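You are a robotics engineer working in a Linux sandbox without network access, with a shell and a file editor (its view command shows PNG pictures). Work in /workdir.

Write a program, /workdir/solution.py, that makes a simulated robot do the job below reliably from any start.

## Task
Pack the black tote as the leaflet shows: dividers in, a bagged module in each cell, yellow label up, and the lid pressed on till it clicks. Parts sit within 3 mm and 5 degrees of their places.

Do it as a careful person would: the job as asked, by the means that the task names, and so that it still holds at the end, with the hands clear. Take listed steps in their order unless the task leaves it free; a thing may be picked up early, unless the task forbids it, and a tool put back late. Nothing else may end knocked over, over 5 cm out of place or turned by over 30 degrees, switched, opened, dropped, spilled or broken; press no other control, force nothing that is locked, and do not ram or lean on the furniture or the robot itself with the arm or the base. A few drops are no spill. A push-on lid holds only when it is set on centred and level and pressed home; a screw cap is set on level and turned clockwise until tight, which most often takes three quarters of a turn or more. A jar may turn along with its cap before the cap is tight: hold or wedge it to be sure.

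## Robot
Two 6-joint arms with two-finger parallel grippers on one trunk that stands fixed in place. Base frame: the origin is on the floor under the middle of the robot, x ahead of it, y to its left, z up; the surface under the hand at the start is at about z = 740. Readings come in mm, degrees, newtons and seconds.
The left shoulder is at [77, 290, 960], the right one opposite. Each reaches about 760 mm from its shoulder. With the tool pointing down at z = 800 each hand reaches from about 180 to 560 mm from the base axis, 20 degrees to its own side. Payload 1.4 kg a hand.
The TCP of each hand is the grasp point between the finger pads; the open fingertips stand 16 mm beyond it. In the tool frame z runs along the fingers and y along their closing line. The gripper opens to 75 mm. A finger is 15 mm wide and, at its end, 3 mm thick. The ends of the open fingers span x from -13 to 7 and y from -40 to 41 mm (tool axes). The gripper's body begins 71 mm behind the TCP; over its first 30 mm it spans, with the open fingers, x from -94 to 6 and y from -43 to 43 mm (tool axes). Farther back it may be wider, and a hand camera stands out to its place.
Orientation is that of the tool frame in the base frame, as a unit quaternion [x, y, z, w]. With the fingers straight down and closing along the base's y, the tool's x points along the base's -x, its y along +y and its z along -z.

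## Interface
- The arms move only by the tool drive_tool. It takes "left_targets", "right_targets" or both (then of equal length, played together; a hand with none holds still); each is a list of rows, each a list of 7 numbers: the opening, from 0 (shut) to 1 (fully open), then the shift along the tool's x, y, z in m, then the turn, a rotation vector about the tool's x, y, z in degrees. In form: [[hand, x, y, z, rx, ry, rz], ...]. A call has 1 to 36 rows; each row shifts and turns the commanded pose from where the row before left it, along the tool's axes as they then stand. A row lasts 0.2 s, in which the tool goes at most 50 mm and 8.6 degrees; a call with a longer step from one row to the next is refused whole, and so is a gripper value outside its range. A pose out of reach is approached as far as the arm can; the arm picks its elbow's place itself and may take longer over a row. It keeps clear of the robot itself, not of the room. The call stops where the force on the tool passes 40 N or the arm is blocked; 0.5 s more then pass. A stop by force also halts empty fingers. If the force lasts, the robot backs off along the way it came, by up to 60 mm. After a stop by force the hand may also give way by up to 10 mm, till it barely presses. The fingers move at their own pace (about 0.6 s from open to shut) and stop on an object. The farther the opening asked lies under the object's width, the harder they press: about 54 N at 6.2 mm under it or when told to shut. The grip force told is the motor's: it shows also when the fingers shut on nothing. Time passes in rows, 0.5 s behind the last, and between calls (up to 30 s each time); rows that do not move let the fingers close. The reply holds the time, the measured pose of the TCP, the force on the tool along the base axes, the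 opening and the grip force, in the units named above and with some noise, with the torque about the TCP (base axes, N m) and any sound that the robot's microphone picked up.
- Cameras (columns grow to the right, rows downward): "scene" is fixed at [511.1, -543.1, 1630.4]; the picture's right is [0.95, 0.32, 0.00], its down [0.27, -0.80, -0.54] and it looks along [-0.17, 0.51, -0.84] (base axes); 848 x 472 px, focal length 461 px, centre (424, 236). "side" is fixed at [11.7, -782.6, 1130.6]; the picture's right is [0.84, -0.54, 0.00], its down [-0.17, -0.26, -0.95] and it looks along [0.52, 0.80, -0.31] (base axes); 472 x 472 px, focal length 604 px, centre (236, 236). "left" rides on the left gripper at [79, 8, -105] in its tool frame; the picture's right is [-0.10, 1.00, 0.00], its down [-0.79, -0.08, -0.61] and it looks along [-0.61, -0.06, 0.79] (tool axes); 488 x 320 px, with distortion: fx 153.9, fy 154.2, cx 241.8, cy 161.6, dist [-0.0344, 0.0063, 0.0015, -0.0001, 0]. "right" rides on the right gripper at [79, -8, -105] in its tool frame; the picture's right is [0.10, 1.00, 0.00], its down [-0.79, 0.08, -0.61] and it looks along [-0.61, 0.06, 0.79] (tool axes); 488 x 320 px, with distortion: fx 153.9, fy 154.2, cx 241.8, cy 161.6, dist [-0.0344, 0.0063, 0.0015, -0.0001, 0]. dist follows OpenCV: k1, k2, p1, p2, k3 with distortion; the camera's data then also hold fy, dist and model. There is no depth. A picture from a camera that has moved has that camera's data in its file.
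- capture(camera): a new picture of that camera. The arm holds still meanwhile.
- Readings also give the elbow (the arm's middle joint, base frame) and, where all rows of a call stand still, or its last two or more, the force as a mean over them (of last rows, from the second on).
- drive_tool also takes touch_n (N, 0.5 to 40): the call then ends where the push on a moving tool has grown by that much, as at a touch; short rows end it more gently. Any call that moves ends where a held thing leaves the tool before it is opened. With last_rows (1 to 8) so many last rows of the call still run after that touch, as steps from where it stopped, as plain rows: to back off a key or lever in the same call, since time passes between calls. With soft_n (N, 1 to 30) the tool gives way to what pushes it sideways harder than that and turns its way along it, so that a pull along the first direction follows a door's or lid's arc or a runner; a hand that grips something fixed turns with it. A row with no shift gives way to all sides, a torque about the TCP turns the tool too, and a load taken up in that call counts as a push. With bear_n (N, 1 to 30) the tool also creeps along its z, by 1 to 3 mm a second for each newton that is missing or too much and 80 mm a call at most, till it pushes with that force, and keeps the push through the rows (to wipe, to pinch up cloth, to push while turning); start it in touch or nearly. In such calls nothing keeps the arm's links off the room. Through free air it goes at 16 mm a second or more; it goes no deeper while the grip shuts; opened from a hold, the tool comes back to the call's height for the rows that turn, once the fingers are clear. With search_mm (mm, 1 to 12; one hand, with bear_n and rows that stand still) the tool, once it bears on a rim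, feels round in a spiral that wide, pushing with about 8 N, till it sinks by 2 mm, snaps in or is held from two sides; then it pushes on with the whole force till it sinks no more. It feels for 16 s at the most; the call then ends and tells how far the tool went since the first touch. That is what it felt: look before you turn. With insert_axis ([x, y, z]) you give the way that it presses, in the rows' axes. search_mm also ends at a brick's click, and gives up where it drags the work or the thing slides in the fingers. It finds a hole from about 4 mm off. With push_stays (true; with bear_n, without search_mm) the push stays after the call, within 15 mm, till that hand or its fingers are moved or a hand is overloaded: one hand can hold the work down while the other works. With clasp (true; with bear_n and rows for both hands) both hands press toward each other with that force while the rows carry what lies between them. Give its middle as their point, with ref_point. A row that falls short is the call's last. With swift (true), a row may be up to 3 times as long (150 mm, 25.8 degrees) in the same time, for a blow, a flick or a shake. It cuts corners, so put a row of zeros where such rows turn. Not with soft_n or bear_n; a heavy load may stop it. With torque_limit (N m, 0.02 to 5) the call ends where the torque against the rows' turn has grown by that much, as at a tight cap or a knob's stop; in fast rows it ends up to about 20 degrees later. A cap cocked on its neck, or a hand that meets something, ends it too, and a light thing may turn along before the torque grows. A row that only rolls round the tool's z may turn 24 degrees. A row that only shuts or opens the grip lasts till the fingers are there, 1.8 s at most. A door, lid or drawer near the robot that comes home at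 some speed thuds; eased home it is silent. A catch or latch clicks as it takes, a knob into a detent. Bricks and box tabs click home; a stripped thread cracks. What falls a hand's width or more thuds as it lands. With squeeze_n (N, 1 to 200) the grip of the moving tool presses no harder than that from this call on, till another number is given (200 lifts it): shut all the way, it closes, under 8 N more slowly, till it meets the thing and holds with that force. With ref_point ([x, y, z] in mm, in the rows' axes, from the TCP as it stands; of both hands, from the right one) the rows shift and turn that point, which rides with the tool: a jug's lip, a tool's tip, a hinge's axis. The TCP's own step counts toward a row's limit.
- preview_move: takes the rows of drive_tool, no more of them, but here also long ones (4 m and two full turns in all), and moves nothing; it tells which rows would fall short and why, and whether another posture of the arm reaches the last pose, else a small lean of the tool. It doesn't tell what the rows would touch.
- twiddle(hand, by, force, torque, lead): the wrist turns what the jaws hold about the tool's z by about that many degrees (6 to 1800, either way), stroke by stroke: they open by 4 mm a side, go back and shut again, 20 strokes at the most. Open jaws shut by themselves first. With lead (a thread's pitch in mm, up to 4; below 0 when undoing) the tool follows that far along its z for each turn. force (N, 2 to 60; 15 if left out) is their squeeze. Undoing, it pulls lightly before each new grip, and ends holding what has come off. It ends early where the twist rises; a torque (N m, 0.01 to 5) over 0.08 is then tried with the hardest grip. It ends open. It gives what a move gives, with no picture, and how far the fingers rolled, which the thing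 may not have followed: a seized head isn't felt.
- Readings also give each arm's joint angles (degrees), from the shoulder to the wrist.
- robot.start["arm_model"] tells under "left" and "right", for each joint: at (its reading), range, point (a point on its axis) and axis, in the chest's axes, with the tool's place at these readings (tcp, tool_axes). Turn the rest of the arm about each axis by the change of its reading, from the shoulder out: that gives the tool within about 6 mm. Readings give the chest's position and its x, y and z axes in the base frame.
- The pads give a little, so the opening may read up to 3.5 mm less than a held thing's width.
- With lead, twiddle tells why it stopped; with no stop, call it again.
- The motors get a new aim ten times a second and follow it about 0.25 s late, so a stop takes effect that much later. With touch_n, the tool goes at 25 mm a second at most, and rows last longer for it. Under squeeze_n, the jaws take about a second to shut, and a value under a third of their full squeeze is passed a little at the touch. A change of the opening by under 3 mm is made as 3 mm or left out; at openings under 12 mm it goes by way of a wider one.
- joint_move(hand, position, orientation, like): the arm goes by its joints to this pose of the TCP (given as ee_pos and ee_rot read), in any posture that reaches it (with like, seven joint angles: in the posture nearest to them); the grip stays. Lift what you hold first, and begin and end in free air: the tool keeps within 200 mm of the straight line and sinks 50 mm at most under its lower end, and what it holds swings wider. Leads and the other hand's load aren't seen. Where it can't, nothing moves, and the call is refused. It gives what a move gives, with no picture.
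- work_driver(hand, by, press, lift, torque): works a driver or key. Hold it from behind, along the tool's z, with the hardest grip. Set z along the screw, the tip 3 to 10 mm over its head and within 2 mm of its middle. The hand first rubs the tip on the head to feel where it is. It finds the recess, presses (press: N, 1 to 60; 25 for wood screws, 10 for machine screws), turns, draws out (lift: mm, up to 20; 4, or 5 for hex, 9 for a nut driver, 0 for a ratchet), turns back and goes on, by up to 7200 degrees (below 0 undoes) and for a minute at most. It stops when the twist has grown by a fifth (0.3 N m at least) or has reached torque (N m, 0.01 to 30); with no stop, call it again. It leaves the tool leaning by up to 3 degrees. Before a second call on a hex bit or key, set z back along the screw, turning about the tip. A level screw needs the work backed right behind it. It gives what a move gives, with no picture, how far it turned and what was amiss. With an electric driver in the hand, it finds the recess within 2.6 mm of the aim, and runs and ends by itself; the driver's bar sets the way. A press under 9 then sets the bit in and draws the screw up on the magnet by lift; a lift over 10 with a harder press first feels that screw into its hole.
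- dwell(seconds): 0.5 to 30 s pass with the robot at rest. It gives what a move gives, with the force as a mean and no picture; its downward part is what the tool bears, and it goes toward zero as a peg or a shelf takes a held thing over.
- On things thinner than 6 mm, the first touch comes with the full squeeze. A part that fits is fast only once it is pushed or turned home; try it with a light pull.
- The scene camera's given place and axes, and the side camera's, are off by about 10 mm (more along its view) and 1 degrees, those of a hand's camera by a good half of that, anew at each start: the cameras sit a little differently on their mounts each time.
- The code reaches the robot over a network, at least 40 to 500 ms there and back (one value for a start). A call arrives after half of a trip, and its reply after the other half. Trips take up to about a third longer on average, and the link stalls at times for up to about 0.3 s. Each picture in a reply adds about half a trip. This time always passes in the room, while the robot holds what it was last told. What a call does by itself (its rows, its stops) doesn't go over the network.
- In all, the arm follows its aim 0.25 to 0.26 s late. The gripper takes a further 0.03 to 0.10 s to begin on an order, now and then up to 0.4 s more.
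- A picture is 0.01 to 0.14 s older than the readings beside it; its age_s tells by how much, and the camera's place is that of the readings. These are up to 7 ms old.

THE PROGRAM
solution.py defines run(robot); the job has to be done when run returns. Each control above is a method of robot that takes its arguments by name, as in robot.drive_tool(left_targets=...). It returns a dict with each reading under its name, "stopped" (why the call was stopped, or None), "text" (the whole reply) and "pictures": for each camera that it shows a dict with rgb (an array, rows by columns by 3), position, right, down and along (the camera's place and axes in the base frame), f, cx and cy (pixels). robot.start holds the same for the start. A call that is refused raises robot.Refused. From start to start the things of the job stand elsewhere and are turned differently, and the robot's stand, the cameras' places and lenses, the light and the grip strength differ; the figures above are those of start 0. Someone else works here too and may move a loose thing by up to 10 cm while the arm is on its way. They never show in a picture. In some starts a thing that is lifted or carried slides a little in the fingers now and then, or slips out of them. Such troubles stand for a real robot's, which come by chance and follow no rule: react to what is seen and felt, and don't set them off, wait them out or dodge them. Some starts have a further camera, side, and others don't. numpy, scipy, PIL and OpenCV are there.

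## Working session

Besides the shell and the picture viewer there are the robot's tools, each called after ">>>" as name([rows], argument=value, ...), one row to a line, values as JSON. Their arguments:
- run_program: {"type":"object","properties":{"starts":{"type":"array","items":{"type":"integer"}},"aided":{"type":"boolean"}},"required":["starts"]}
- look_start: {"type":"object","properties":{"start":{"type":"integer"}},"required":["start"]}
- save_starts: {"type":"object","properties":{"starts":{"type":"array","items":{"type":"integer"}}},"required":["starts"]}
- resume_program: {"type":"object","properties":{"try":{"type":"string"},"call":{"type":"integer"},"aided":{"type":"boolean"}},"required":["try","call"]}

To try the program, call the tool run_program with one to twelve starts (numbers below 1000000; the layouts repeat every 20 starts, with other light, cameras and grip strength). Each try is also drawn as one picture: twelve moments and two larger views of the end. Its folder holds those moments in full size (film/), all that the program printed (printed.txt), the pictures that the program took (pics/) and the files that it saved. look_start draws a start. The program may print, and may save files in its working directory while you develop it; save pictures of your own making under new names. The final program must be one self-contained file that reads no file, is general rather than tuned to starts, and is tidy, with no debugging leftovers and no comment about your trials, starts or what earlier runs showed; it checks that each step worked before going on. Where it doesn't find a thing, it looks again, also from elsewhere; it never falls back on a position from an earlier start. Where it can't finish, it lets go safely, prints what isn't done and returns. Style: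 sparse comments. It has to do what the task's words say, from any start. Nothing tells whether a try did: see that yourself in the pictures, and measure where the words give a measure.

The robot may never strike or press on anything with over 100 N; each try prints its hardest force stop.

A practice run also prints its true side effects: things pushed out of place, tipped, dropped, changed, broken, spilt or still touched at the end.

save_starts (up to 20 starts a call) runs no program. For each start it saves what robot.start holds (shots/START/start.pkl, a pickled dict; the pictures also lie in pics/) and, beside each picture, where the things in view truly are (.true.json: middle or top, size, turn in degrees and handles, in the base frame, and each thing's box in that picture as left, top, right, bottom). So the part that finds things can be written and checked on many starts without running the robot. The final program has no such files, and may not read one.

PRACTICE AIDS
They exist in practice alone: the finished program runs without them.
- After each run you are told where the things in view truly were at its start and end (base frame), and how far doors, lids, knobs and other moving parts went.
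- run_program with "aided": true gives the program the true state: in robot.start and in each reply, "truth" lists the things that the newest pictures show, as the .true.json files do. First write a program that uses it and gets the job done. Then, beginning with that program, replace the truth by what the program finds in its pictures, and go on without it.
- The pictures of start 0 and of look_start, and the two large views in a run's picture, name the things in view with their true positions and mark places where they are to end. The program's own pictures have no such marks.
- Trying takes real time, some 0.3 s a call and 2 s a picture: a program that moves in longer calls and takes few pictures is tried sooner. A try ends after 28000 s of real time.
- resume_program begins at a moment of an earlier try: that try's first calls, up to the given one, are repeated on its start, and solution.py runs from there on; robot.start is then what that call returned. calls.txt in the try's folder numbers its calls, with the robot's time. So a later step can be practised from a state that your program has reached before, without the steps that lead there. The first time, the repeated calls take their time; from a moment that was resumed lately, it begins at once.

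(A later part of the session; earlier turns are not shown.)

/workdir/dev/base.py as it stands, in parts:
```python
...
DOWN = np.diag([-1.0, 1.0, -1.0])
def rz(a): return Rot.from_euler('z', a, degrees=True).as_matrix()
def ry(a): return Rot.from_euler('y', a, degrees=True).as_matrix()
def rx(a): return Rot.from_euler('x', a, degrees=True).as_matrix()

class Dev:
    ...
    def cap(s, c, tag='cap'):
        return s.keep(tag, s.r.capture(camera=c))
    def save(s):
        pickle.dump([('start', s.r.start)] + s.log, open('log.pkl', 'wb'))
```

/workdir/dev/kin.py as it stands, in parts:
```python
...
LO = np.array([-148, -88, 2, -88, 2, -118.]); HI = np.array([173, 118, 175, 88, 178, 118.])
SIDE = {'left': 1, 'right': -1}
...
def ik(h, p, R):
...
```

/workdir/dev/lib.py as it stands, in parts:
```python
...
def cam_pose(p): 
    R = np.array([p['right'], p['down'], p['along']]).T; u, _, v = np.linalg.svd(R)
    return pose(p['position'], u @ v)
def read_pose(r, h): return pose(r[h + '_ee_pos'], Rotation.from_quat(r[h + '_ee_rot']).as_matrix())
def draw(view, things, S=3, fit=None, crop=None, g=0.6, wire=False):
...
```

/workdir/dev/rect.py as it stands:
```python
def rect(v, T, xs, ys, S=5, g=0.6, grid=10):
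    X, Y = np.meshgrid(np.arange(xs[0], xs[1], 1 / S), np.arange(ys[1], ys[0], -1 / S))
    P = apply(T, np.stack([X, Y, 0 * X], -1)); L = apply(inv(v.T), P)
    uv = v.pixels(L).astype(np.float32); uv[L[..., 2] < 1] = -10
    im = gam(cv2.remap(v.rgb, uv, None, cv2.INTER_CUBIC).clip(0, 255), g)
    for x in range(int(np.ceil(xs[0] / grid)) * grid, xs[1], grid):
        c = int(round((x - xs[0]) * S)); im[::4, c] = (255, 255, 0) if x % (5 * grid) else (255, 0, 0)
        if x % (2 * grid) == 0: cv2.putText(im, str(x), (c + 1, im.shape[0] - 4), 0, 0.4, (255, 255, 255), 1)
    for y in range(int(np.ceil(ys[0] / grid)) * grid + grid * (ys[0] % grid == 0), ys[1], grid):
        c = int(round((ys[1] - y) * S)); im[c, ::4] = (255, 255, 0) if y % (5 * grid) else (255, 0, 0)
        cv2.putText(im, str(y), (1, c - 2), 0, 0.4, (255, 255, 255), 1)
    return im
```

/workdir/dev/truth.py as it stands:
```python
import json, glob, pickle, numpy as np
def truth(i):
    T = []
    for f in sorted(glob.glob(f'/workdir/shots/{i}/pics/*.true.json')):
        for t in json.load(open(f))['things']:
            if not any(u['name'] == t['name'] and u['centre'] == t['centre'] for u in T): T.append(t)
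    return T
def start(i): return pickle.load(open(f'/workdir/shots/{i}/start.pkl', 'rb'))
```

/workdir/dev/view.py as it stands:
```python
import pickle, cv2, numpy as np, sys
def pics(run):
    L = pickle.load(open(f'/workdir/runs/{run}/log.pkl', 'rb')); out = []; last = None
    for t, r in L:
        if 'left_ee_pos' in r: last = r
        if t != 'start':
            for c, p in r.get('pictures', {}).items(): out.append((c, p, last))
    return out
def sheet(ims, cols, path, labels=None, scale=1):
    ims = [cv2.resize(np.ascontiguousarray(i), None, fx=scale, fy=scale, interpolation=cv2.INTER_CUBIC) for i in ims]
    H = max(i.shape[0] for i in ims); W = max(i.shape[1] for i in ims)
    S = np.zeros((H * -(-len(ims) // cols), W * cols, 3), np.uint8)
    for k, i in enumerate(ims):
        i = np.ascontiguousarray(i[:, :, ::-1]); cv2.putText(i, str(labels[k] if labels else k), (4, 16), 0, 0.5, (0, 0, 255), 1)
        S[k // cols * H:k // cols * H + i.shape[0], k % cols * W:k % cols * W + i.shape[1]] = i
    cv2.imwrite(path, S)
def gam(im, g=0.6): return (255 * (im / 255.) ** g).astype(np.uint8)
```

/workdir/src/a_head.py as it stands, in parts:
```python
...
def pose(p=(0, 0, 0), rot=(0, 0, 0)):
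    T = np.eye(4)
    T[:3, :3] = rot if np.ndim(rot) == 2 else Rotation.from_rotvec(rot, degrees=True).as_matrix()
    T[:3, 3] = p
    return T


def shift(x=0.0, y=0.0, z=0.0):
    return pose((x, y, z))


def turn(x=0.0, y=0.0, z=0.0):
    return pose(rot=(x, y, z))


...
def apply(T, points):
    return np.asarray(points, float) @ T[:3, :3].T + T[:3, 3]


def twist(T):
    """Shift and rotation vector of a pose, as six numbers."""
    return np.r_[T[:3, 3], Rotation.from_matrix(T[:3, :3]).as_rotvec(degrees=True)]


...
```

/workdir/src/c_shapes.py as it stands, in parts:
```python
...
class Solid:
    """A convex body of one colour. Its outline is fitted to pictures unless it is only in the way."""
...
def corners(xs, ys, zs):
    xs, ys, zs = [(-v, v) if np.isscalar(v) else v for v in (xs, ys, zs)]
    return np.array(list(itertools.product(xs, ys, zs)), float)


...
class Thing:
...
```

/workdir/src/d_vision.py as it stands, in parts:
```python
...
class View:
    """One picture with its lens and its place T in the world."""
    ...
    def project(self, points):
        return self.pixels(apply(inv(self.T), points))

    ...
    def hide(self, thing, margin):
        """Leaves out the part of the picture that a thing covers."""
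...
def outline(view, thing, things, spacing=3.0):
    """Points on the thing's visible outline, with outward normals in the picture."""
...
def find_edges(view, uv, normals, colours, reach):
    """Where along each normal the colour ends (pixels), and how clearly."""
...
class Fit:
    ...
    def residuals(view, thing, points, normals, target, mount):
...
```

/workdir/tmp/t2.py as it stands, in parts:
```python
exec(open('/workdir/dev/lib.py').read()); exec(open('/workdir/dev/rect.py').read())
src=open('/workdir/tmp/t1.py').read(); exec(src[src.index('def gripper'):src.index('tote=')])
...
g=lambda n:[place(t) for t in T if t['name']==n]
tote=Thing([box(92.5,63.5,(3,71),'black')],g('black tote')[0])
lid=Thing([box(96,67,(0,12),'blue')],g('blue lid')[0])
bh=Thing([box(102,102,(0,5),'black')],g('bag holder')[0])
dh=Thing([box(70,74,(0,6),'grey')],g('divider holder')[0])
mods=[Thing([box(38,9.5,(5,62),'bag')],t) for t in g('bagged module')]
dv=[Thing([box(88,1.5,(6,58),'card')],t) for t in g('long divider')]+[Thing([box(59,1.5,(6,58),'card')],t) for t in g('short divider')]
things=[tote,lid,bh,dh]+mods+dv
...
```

View /workdir/tmp/z.png

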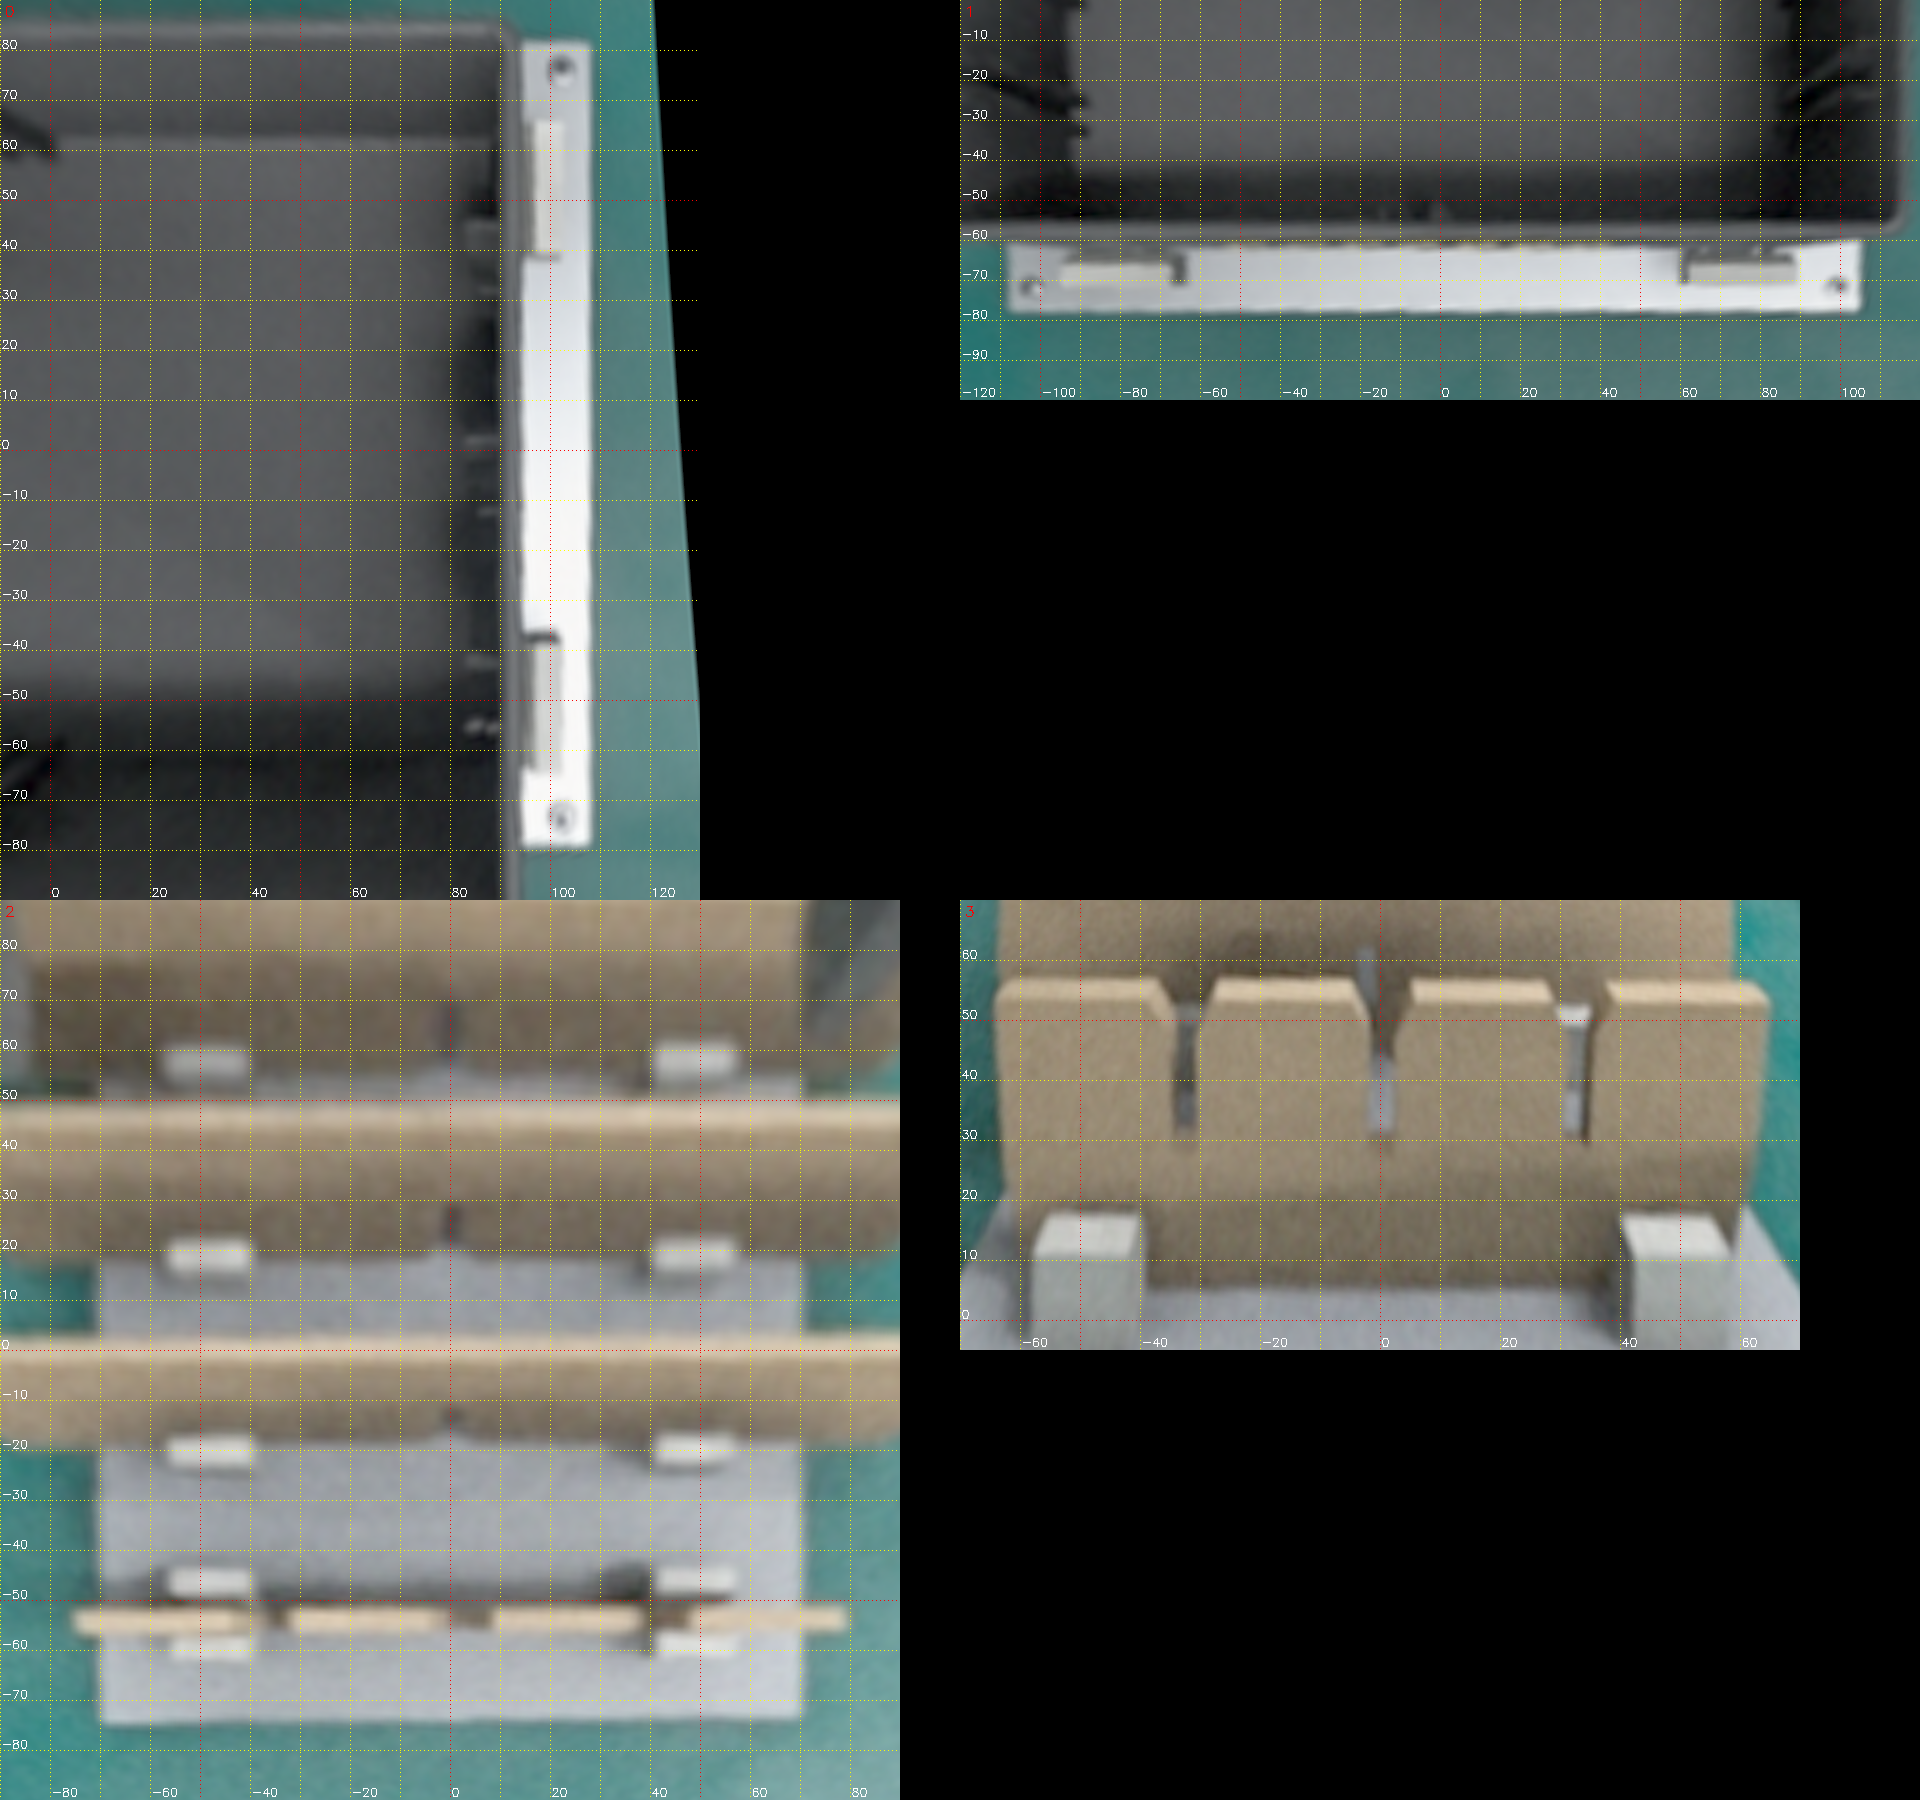

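```bash
cd /workdir; cat > dev/ba.py <<'EOF'
exec(open('/workdir/dev/lib.py').read()); exec(open('/workdir/dev/rect.py').read())
import scipy.sparse as sp
def gripper0(gap):
    S=[box((-94,8),48,(-160,-62),'black')]
    for s in (1,-1):
        S.append(Solid([(x,s*(gap/2+y),z) for x,y,z in [(7,0,17),(-9,0,17),(7,3,17),(-9,3,17),(7,0,-62),(7,26,-62),(-80,0,-62),(-80,26,-62)]],'black'))
    return S
def rounded(hx,hy,z0,z1,r,colour):
    c=r*(1-0.7071)*1.0
    pts=[]
    for a,b,d in [(0,r,r),(r,0,r),(r,r,0),(c,c,r),(c,r,c),(r,c,c)]:
        pts.append(corners(hx-a,hy-b,(z0+d,z1-d)))
    return Solid(np.vstack(pts),colour)
def bundle(views, make, par, sig, objsig, iters=4, reaches=(5,3,2,2), camsig=(8,8,8,4,4,4)):
    """make(par)->dict name->solids ; views: list of (view,pivot,things); things have .name, .T"""
    names=list(par); allth=list({id(t):t for v,pv,ths in views for t in ths}.values()); T0={id(t):t.T.copy() for t in allth}; p0=dict(par)
    for reach in reaches:
        M=make(par); Mp=[make({**par,n:par[n]+0.02}) for n in names]
        for t in allth: t.solids=M[t.name]
        nv=len(views); no=len(allth); N=6*nv+6*no+len(names)
        H=np.zeros((N,N)); g=np.zeros(N); tot=[]
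        for vi,(v,pv,ths) in enumerate(views):
            mount=inv(pv)@v.T
            for t in ths:
                oi=[id(x) for x in allth].index(id(t))
                full=t.solids
                for si,s in enumerate(full):
                    if not s.outline: continue
                    one=Thing([s],t.T)
                    P,Nn,C=outline(v,one,ths)
                    if not len(P): continue
                    uv=v.project(apply(t.T,P)); off,w=find_edges(v,uv,Nn,C,reach)
                    miss,rates=Fit.residuals(v,t,P,Nn,uv+off[:,None]*Nn,mount)
                    a,b=s.ends[:,0],s.ends[:,1]
                    tt=np.clip(((P[:,None]-a)*(b-a)).sum(2)/((b-a)**2).sum(1),0,1)
                    e=np.linalg.norm(a+tt[...,None]*(b-a)-P[:,None],axis=2).argmin(1); tt=tt[np.arange(len(P)),e][:,None]
                    Jp=np.zeros((len(P),len(names)))
                    for j,m in enumerate(Mp):
                        Q=m[t.name][si].points
                        mv=lambda X:Q[np.linalg.norm(X[:,None]-Q,axis=2).argmin(1)]-X
                        Jp[:,j]=((mv(a[e])*(1-tt)+mv(b[e])*tt)*rates[:,6:9]).sum(1)/0.02
                    sc=max(0.5,reach*0.25); w=w/(1+(miss/sc)**2)**2/(2*sc)**2
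                    cols=np.r_[6*vi:6*vi+6,6*nv+6*oi:6*nv+6*oi+6,6*nv+6*no:N]
                    J=np.hstack([rates,Jp]); H[np.ix_(cols,cols)]+=J.T@(J*w[:,None]); g[cols]+=J.T@(w*miss)
                    tot+=list(miss[w>0.05])
        s=np.r_[np.tile(camsig,nv),np.concatenate([objsig[t.name] for t in allth]),[sig[n] for n in names]]+1e-4
        x0=np.r_[np.zeros(6*nv),np.concatenate([twist(inv(T0[id(t)])@t.T) for t in allth]),[par[n]-p0[n] for n in names]]
        Hh=H+np.diag(1/s**2); dx=np.linalg.solve(Hh,g-x0/s**2); sd=np.sqrt(np.diag(np.linalg.inv(Hh)))
        for vi,(v,pv,ths) in enumerate(views): v.T=pv@pose(*dx[6*vi:6*vi+6].reshape(2,3))@inv(pv)@v.T
        for oi,t in enumerate(allth): t.T=t.T@pose(*dx[6*nv+6*oi:6*nv+6*oi+6].reshape(2,3))
        for j,n in enumerate(names): par[n]+=dx[6*nv+6*no+j]
        print('rms',np.std(tot).round(3),len(tot))
    print({n:'%.2f+-%.2f'%(par[n],sd[6*nv+6*no+j]) for j,n in enumerate(names)})
    return sd[:6*nv].reshape(-1,6)
def make(p):
    def div(h,hb): return [Solid(np.vstack([corners(h,p['dt'],(p['dz'],p['dh'])),corners(hb,p['dt'],(0,1e-3))[::2]]),'card')]
    return {'black tote':[box(p['tx'],p['ty'],(3,71),'black'),box(p['px'],p['py'],(0,3),'grey')],
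     'blue lid':[box(p['lx'],p['ly'],(0,p['lh']),'blue'),box(30,5,(p['lh'],37),'blue',outline=False)],
     'bag holder':[box(p['bx'],p['by'],(0,5),'black')],
     'divider holder':[box(p['hx'],p['hy'],(0,6),'grey')]+[box((x-7,x+7),(y-8,y+8),(6,22),'grey',outline=False) for x in (-43,43) for y in (-54,-18,18,54)],
     'bagged module':[rounded(p['mx'],p['my'],5,p['mz'],p['mr'],'bag'),box(p['yx'],p['yy'],(p['mz']-0.01,p['mz']+0.05),'yellow')],
     'long divider':div(p['dl'],p['dlb']),'short divider':div(p['ds'],p['dsb'])}
par=dict(tx=92.5,ty=63.5,px=107.5,py=78.5,lx=96,ly=67,lh=12,bx=102,by=102,hx=70,hy=74,mx=39,my=10.5,mz=63,mr=4,yx=24,yy=5.5,dt=1.5,dz=25,dh=52,dl=88.5,dlb=84,ds=59.5,dsb=55)
sig={k:2. for k in par}; sig['dz']=6; sig['tx']=0.2
objsig={'black tote':[.3,.3,0,0,0,.1],'blue lid':[.4,.4,0,0,0,.4],'bag holder':[.4,.4,0,0,0,.4],'divider holder':[.4,.4,0,0,0,.4],'bagged module':[.4,.4,0,0.1,0,.4],'long divider':[.5,2,0,4,0,.4],'short divider':[.5,2,0,4,0,.4]}
def world(i,M):
    out=[]
    for t in truth(i):
        if t['name'] in M:
            T=shift(*t['centre'][:2],740)@turn(z=t['yaw'])
            if 'divider' in t['name'] and 'holder' not in t['name']:
                a=3.5 if 'short' in t['name'] else -3
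                T=T@shift(z=32)@turn(x=a)@shift(z=-26)
            out.append(Thing(M[t['name']],T,t['name']))
    return out
EOF
cat > tmp/t3.py <<'EOF'
exec(open('/workdir/dev/ba.py').read())
P=pics('004_start1'); ths=world(1,make(par)); views=[]
for k in range(27):
    c,p,l=P[k]
    v=View(p,cam_pose(p)); R=read_pose(l,c); T0=v.T.copy()
    v.hide(Thing(gripper0(l[c+'_finger_gap']),R),8)
    f=Fit(v,ths,{t:None for t in ths},camera=[8,8,8,4,4,4],pivot=R,reaches=(20,16,12,8,5,3)); views.append((v,R,ths))
sd=bundle(views,make,par,sig,objsig,reaches=(5,4,3,3,2,2,2))
for t in ths:
    if 'divider' in t.name: print(t.name,twist(inv(ths[-1].T if 0 else [u for u in ths if u.name=='divider holder'][0].T)@t.T))
for k,(v,R,_) in enumerate(views):
    c,p,l=P[k]; E=v.T@inv(cam_pose(p))@R
    print(k,c[0],np.array(l[c+'_joint angles'])[[0,1,3,4,5,6]],'dp',E[:3,3]-R[:3,3],'drot',twist(E@inv(R))[3:],'sd',sd[k].round(1))
sheet([draw(views[i][0],ths,2,None,(40,0,440,200)) for i in (1,7,17,19,20,23,24,26)],2,'/workdir/tmp/z.png',labels=(1,7,17,19,20,23,24,26),scale=1.1)
pickle.dump([v.T for v,_,_ in views],open('/workdir/tmp/v004.pkl','wb'))
EOF
python3 tmp/t3.py
```

```text
rms 0.411 7822
rms 0.373 8553
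rms 0.343 8712
rms 0.331 8679
rms 0.3 8599
rms 0.294 8594
rms 0.291 8575
{'tx': '92.18+-0.14', 'ty': '62.36+-0.12', 'px': '107.20+-0.17', 'py': '77.95+-0.15', 'lx': '95.92+-0.17', 'ly': '66.77+-0.19', 'lh': '12.51+-0.41', 'bx': '101.18+-0.26', 'by': '101.36+-0.33', 'hx': '68.95+-0.20', 'hy': '72.76+-0.54', 'mx': '38.86+-0.14', 'my': '10.53+-0.07', 'mz': '63.59+-0.36', 'mr': '4.34+-0.23', 'yx': '21.19+-0.15', 'yy': '4.28+-0.05', 'dt': '1.58+-0.07', 'dz': '22.03+-1.95', 'dh': '50.59+-0.31', 'dl': '88.65+-0.27', 'dlb': '85.00+-0.55', 'ds': '59.66+-0.28', 'dsb': '55.59+-0.90'}
short divider [  0.3  -53.17   6.12   4.04  -0.02  -0.15]
long divider [  0.78 -17.29   6.02  -3.27   0.02   0.08]
long divider [ 0.7  18.52  6.   -3.31  0.02 -0.01]
long divider [ 0.71 54.15  6.05 -3.6   0.02  0.05]
divider holder [0. 0. 0. 0. 0. 0.]
0 l [ 10.5   4.2 106.8  69.2  90.2  10.5] dp [ 7.48  2.23 -8.95] drot [-0.21  2.61  1.68] sd [1.2 0.8 1.2 0.2 0.2 0.1]
1 r [17.4 12.3 97.6 69.9 89.7 17.5] dp [ 1.65 -5.85  1.25] drot [ 1.42  2.84 -1.62] sd [0.6 0.5 0.4 0.1 0.2 0. ]
2 r [23.4 42.9 68.2 68.6 89.6 23.3] dp [ 2.21 -6.73 -1.78] drot [ 0.46  2.58 -1.94] sd [0.4 0.6 0.3 0.1 0.2 0. ]
3 r [21.8 54.8 53.5 71.3 89.6 21.9] dp [ 3.92 -5.48  4.5 ] drot [-0.62  3.26 -1.43] sd [0.3 0.4 0.3 0.1 0.1 0.1]
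4 r [21.7 52.2 61.9 52.3 95.1 20.8] dp [-0.7  -8.04 -0.19] drot [ 0.52  3.84 -0.42] sd [0.4 0.7 0.6 0.6 0.3 0.2]
5 r [ 24.2  36.2  94.1  22.4 101.5  21.4] dp [ -0.74 -12.34  -4.55] drot [ 1.06  3.77 -0.72] sd [0.4 0.5 0.5 0.3 0.2 0.2]
6 r [ 27.6  43.1  67.6  68.9  90.2 -16.8] dp [ 5.69 -8.41  0.39] drot [ 0.69  3.21 -1.38] sd [0.4 0.4 0.5 0.1 0.2 0.1]
7 r [ 31.1  39.7  76.8  64.1  90.  -58.4] dp [ 2.29 -7.   -1.98] drot [ 0.6   2.91 -1.8 ] sd [0.3 0.3 0.4 0.1 0.1 0.1]
8 r [ 31.6  37.9  79.6  62.9  90.  -58.3] dp [ 2.43 -6.96 -1.86] drot [ 0.56  2.87 -1.75] sd [0.3 0.3 0.4 0.1 0.1 0.1]
9 r [ 31.4  38.7  77.7  63.4  90.  -58.4] dp [ 1.86 -5.17 -1.67] drot [ 0.63  2.81 -1.51] sd [0.3 0.3 0.4 0.1 0.1 0.1]
10 r [ 33.4  42.6  77.7  59.5  90.  -56.5] dp [ 3.24 -7.37 -1.62] drot [ 0.35  2.91 -1.66] sd [0.4 0.3 0.3 0.1 0.1 0.1]
11 r [ 37.5  49.   69.1  61.6  89.9 -52.6] dp [ 3.84 -7.46 -2.17] drot [-0.06  2.97 -1.53] sd [0.8 0.3 0.4 0.1 0.2 0.1]
12 r [ 29.9  37.1  90.4  39.9  69.1 -57.4] dp [ 1.89 -5.72 -1.33] drot [ 0.48  3.56 -0.85] sd [0.6 0.3 0.5 0.1 0.2 0.1]
13 r [ 33.7  40.1  84.2  40.7  69.3 -53.7] dp [  4.07 -10.51  -1.09] drot [ 0.72  3.47 -1.33] sd [0.6 0.3 0.6 0.2 0.2 0.1]
14 r [ 22.3  29.3  92.8  48.   67.2 -65.7] dp [ 1.06 -4.83 -0.56] drot [ 1.25  3.3  -1.22] sd [1.2 0.3 0.8 0.1 0.2 0.1]
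15 r [ 27.8  26.6  96.1  50.1  76.6 -61.2] dp [ 1.84 -6.8  -0.3 ] drot [ 0.77  3.01 -1.36] sd [0.5 0.3 0.4 0.1 0.2 0.1]
16 r [ 24.5  37.6  78.3  57.5  76.5 -64.6] dp [ 2.13 -4.46 -4.14] drot [ 1.42  3.82 -1.16] sd [0.5 0.3 0.4 0.1 0.2 0.1]
17 r [ 44.1   9.4 125.7  45.   90.  -45.8] dp [ 2.29 -9.56 -2.75] drot [ 0.28  3.07 -1.69] sd [0.5 0.4 0.4 0.1 0.2 0.1]
18 r [  -3.4    6.8  123.6   49.3   90.1 -109.3] dp [ 2.43  4.86 -4.45] drot [ 2.99  1.69 -1.79] sd [0.3 0.3 0.4 0.2 0.2 0.1]
19 r [ -11.4   11.4  125.3   42.9   90.2 -117.5] dp [ 3.19  6.64 -4.5 ] drot [ 3.35  1.42 -1.71] sd [0.3 0.2 0.4 0.2 0.1 0.1]
20 r [-13.3  27.6 100.5  51.8  90.1 -29.8] dp [ 5.08  1.34 -1.39] drot [ 3.3   1.39 -1.55] sd [0.2 0.2 0.4 0.1 0.1 0.1]
21 l [19.  26.3 94.3 59.1 90.   9.6] dp [ 7.19  3.27 -6.83] drot [0.4  2.57 2.05] sd [0.6 0.5 0.7 0.1 0.1 0.1]
22 l [ 22.    9.7 133.4   8.   96.   10.7] dp [ 7.77  1.67 -8.49] drot [-0.13  2.49  1.48] sd [0.4 0.3 0.5 0.1 0.2 0.1]
23 l [ 23.7   5.  142.7  -1.3  97.6  11.5] dp [ 5.56  2.48 -8.01] drot [-0.02  2.04  1.69] sd [0.4 0.4 0.6 0.1 0.2 0.1]
24 l [ 24.2  27.3 100.4  51.7  89.8 -30.5] dp [ 1.96 -0.14 -6.91] drot [1.04 2.7  1.99] sd [0.5 0.5 0.6 0.2 0.2 0.1]
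25 l [ 28.3  20.1 111.5  48.7  89.8 -71.2] dp [-4.03  3.39 -7.29] drot [1.47 2.78 1.97] sd [0.6 0.6 0.6 0.3 0.3 0.1]
26 l [ 28.4  22.3 114.1  43.3  89.9 -71.4] dp [-4.06  3.6  -7.03] drot [1.48 2.7  1.96] sd [0.5 0.5 0.5 0.2 0.3 0.1]
```

View /workdir/tmp/z.png

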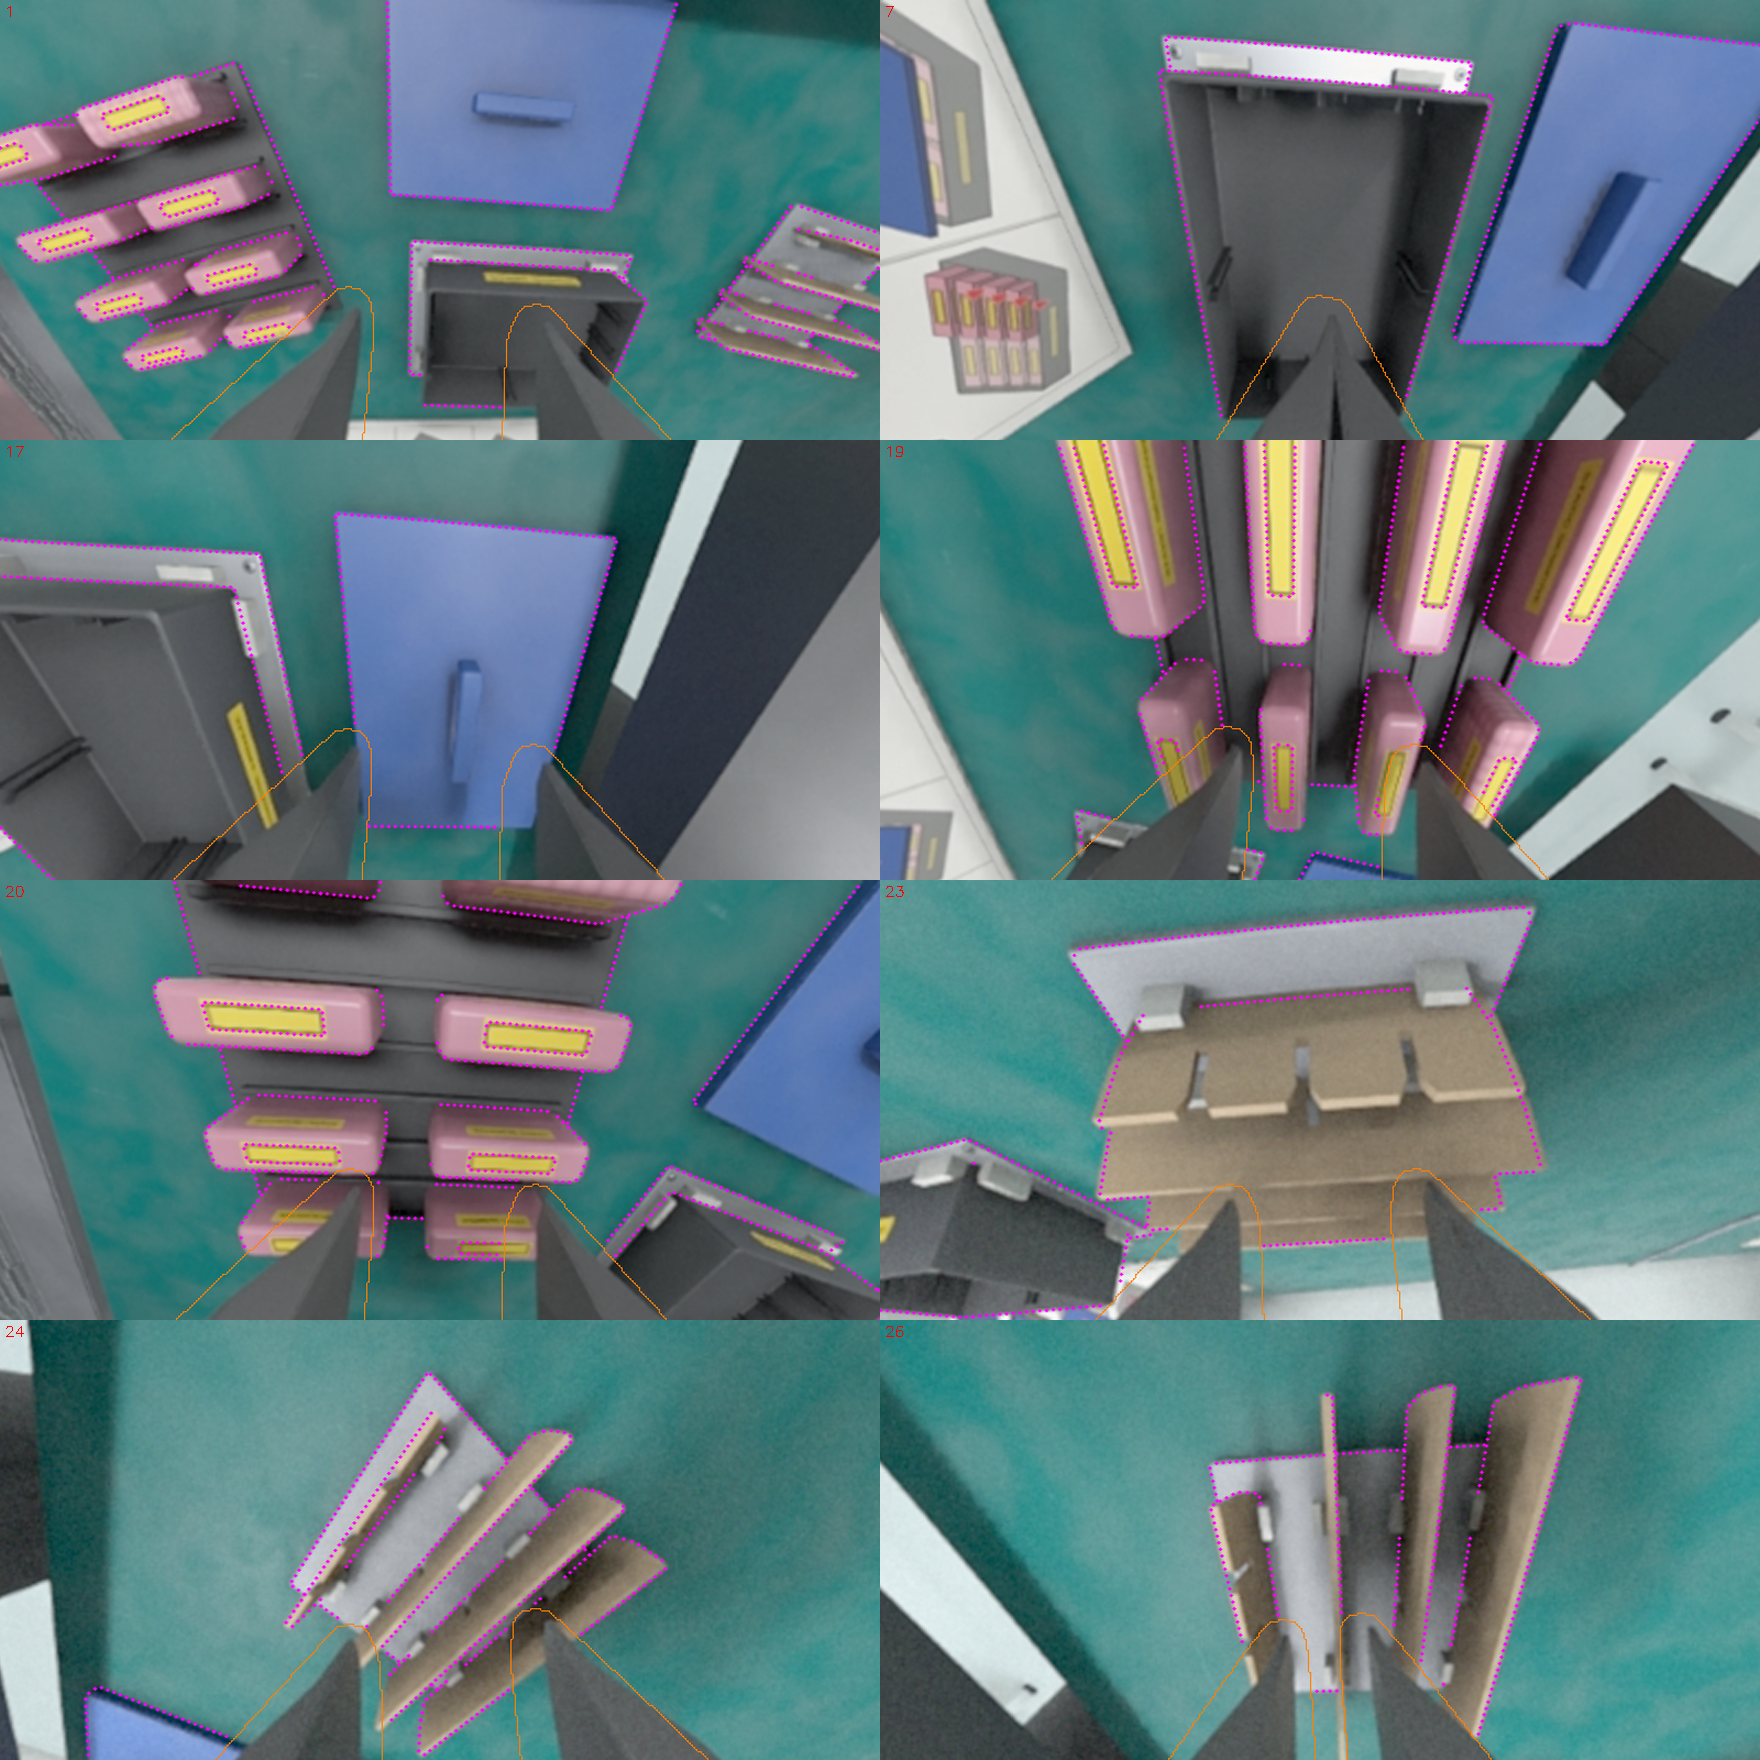

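```bash
cd /workdir
cat dev/base.py dev/kin.py > solution.py; cat >> solution.py <<'EOF'

def run(robot):
    d = Dev(robot)
    tote = np.array([t['centre'] for t in robot.start['truth'] if t['name'] == 'black tote'][0])
    rng = np.random.default_rng(0)
    def go(h, p, R, o=None, cap=True):
        q, sl = ik(h, np.array(p, float), R)
        if (q < LO).any() or (q > HI).any() or sl < 1:
            print('skip', p, q.round(0), sl); return
        d.go(h, p, R, o=o, frm='cmd')
        if cap: d.cap(h)
    for h, s in SIDE.items():
        go(h, [300, 330 * s, 950], DOWN, cap=False)
    for h, s in SIDE.items():
        for o in (0, 0.4, 1):
            go(h, [330, 120 * s + tote[1], 930], ry(25) @ DOWN, o=o)
        p0 = np.array([tote[0], tote[1] - 10 * s, 870]); R0 = rz(-90 * s) @ ry(-8) @ DOWN
        go(h, p0, R0)
        for ax in range(3):
            for a in (2, 4, 6, 4, 2, 0):
                go(h, p0 + np.eye(3)[ax] * a, R0)
        for f in (rx, ry, rz):
            for a in (1.5, 3, 1.5, 0):
                go(h, p0, f(a) @ R0)
        for k in range(8):
            go(h, p0 + rng.uniform(-1, 1, 3) * [60, 40, 15] + [-20, 30 * s, 10], rz(rng.uniform(-10, 100) * s) @ R0 @ ry(rng.uniform(-20, 10)) @ rx(rng.uniform(-10, 10)))
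        go(h, [300, 330 * s, 950], DOWN)
    d.save()
EOF
```

```text
(no output)
```

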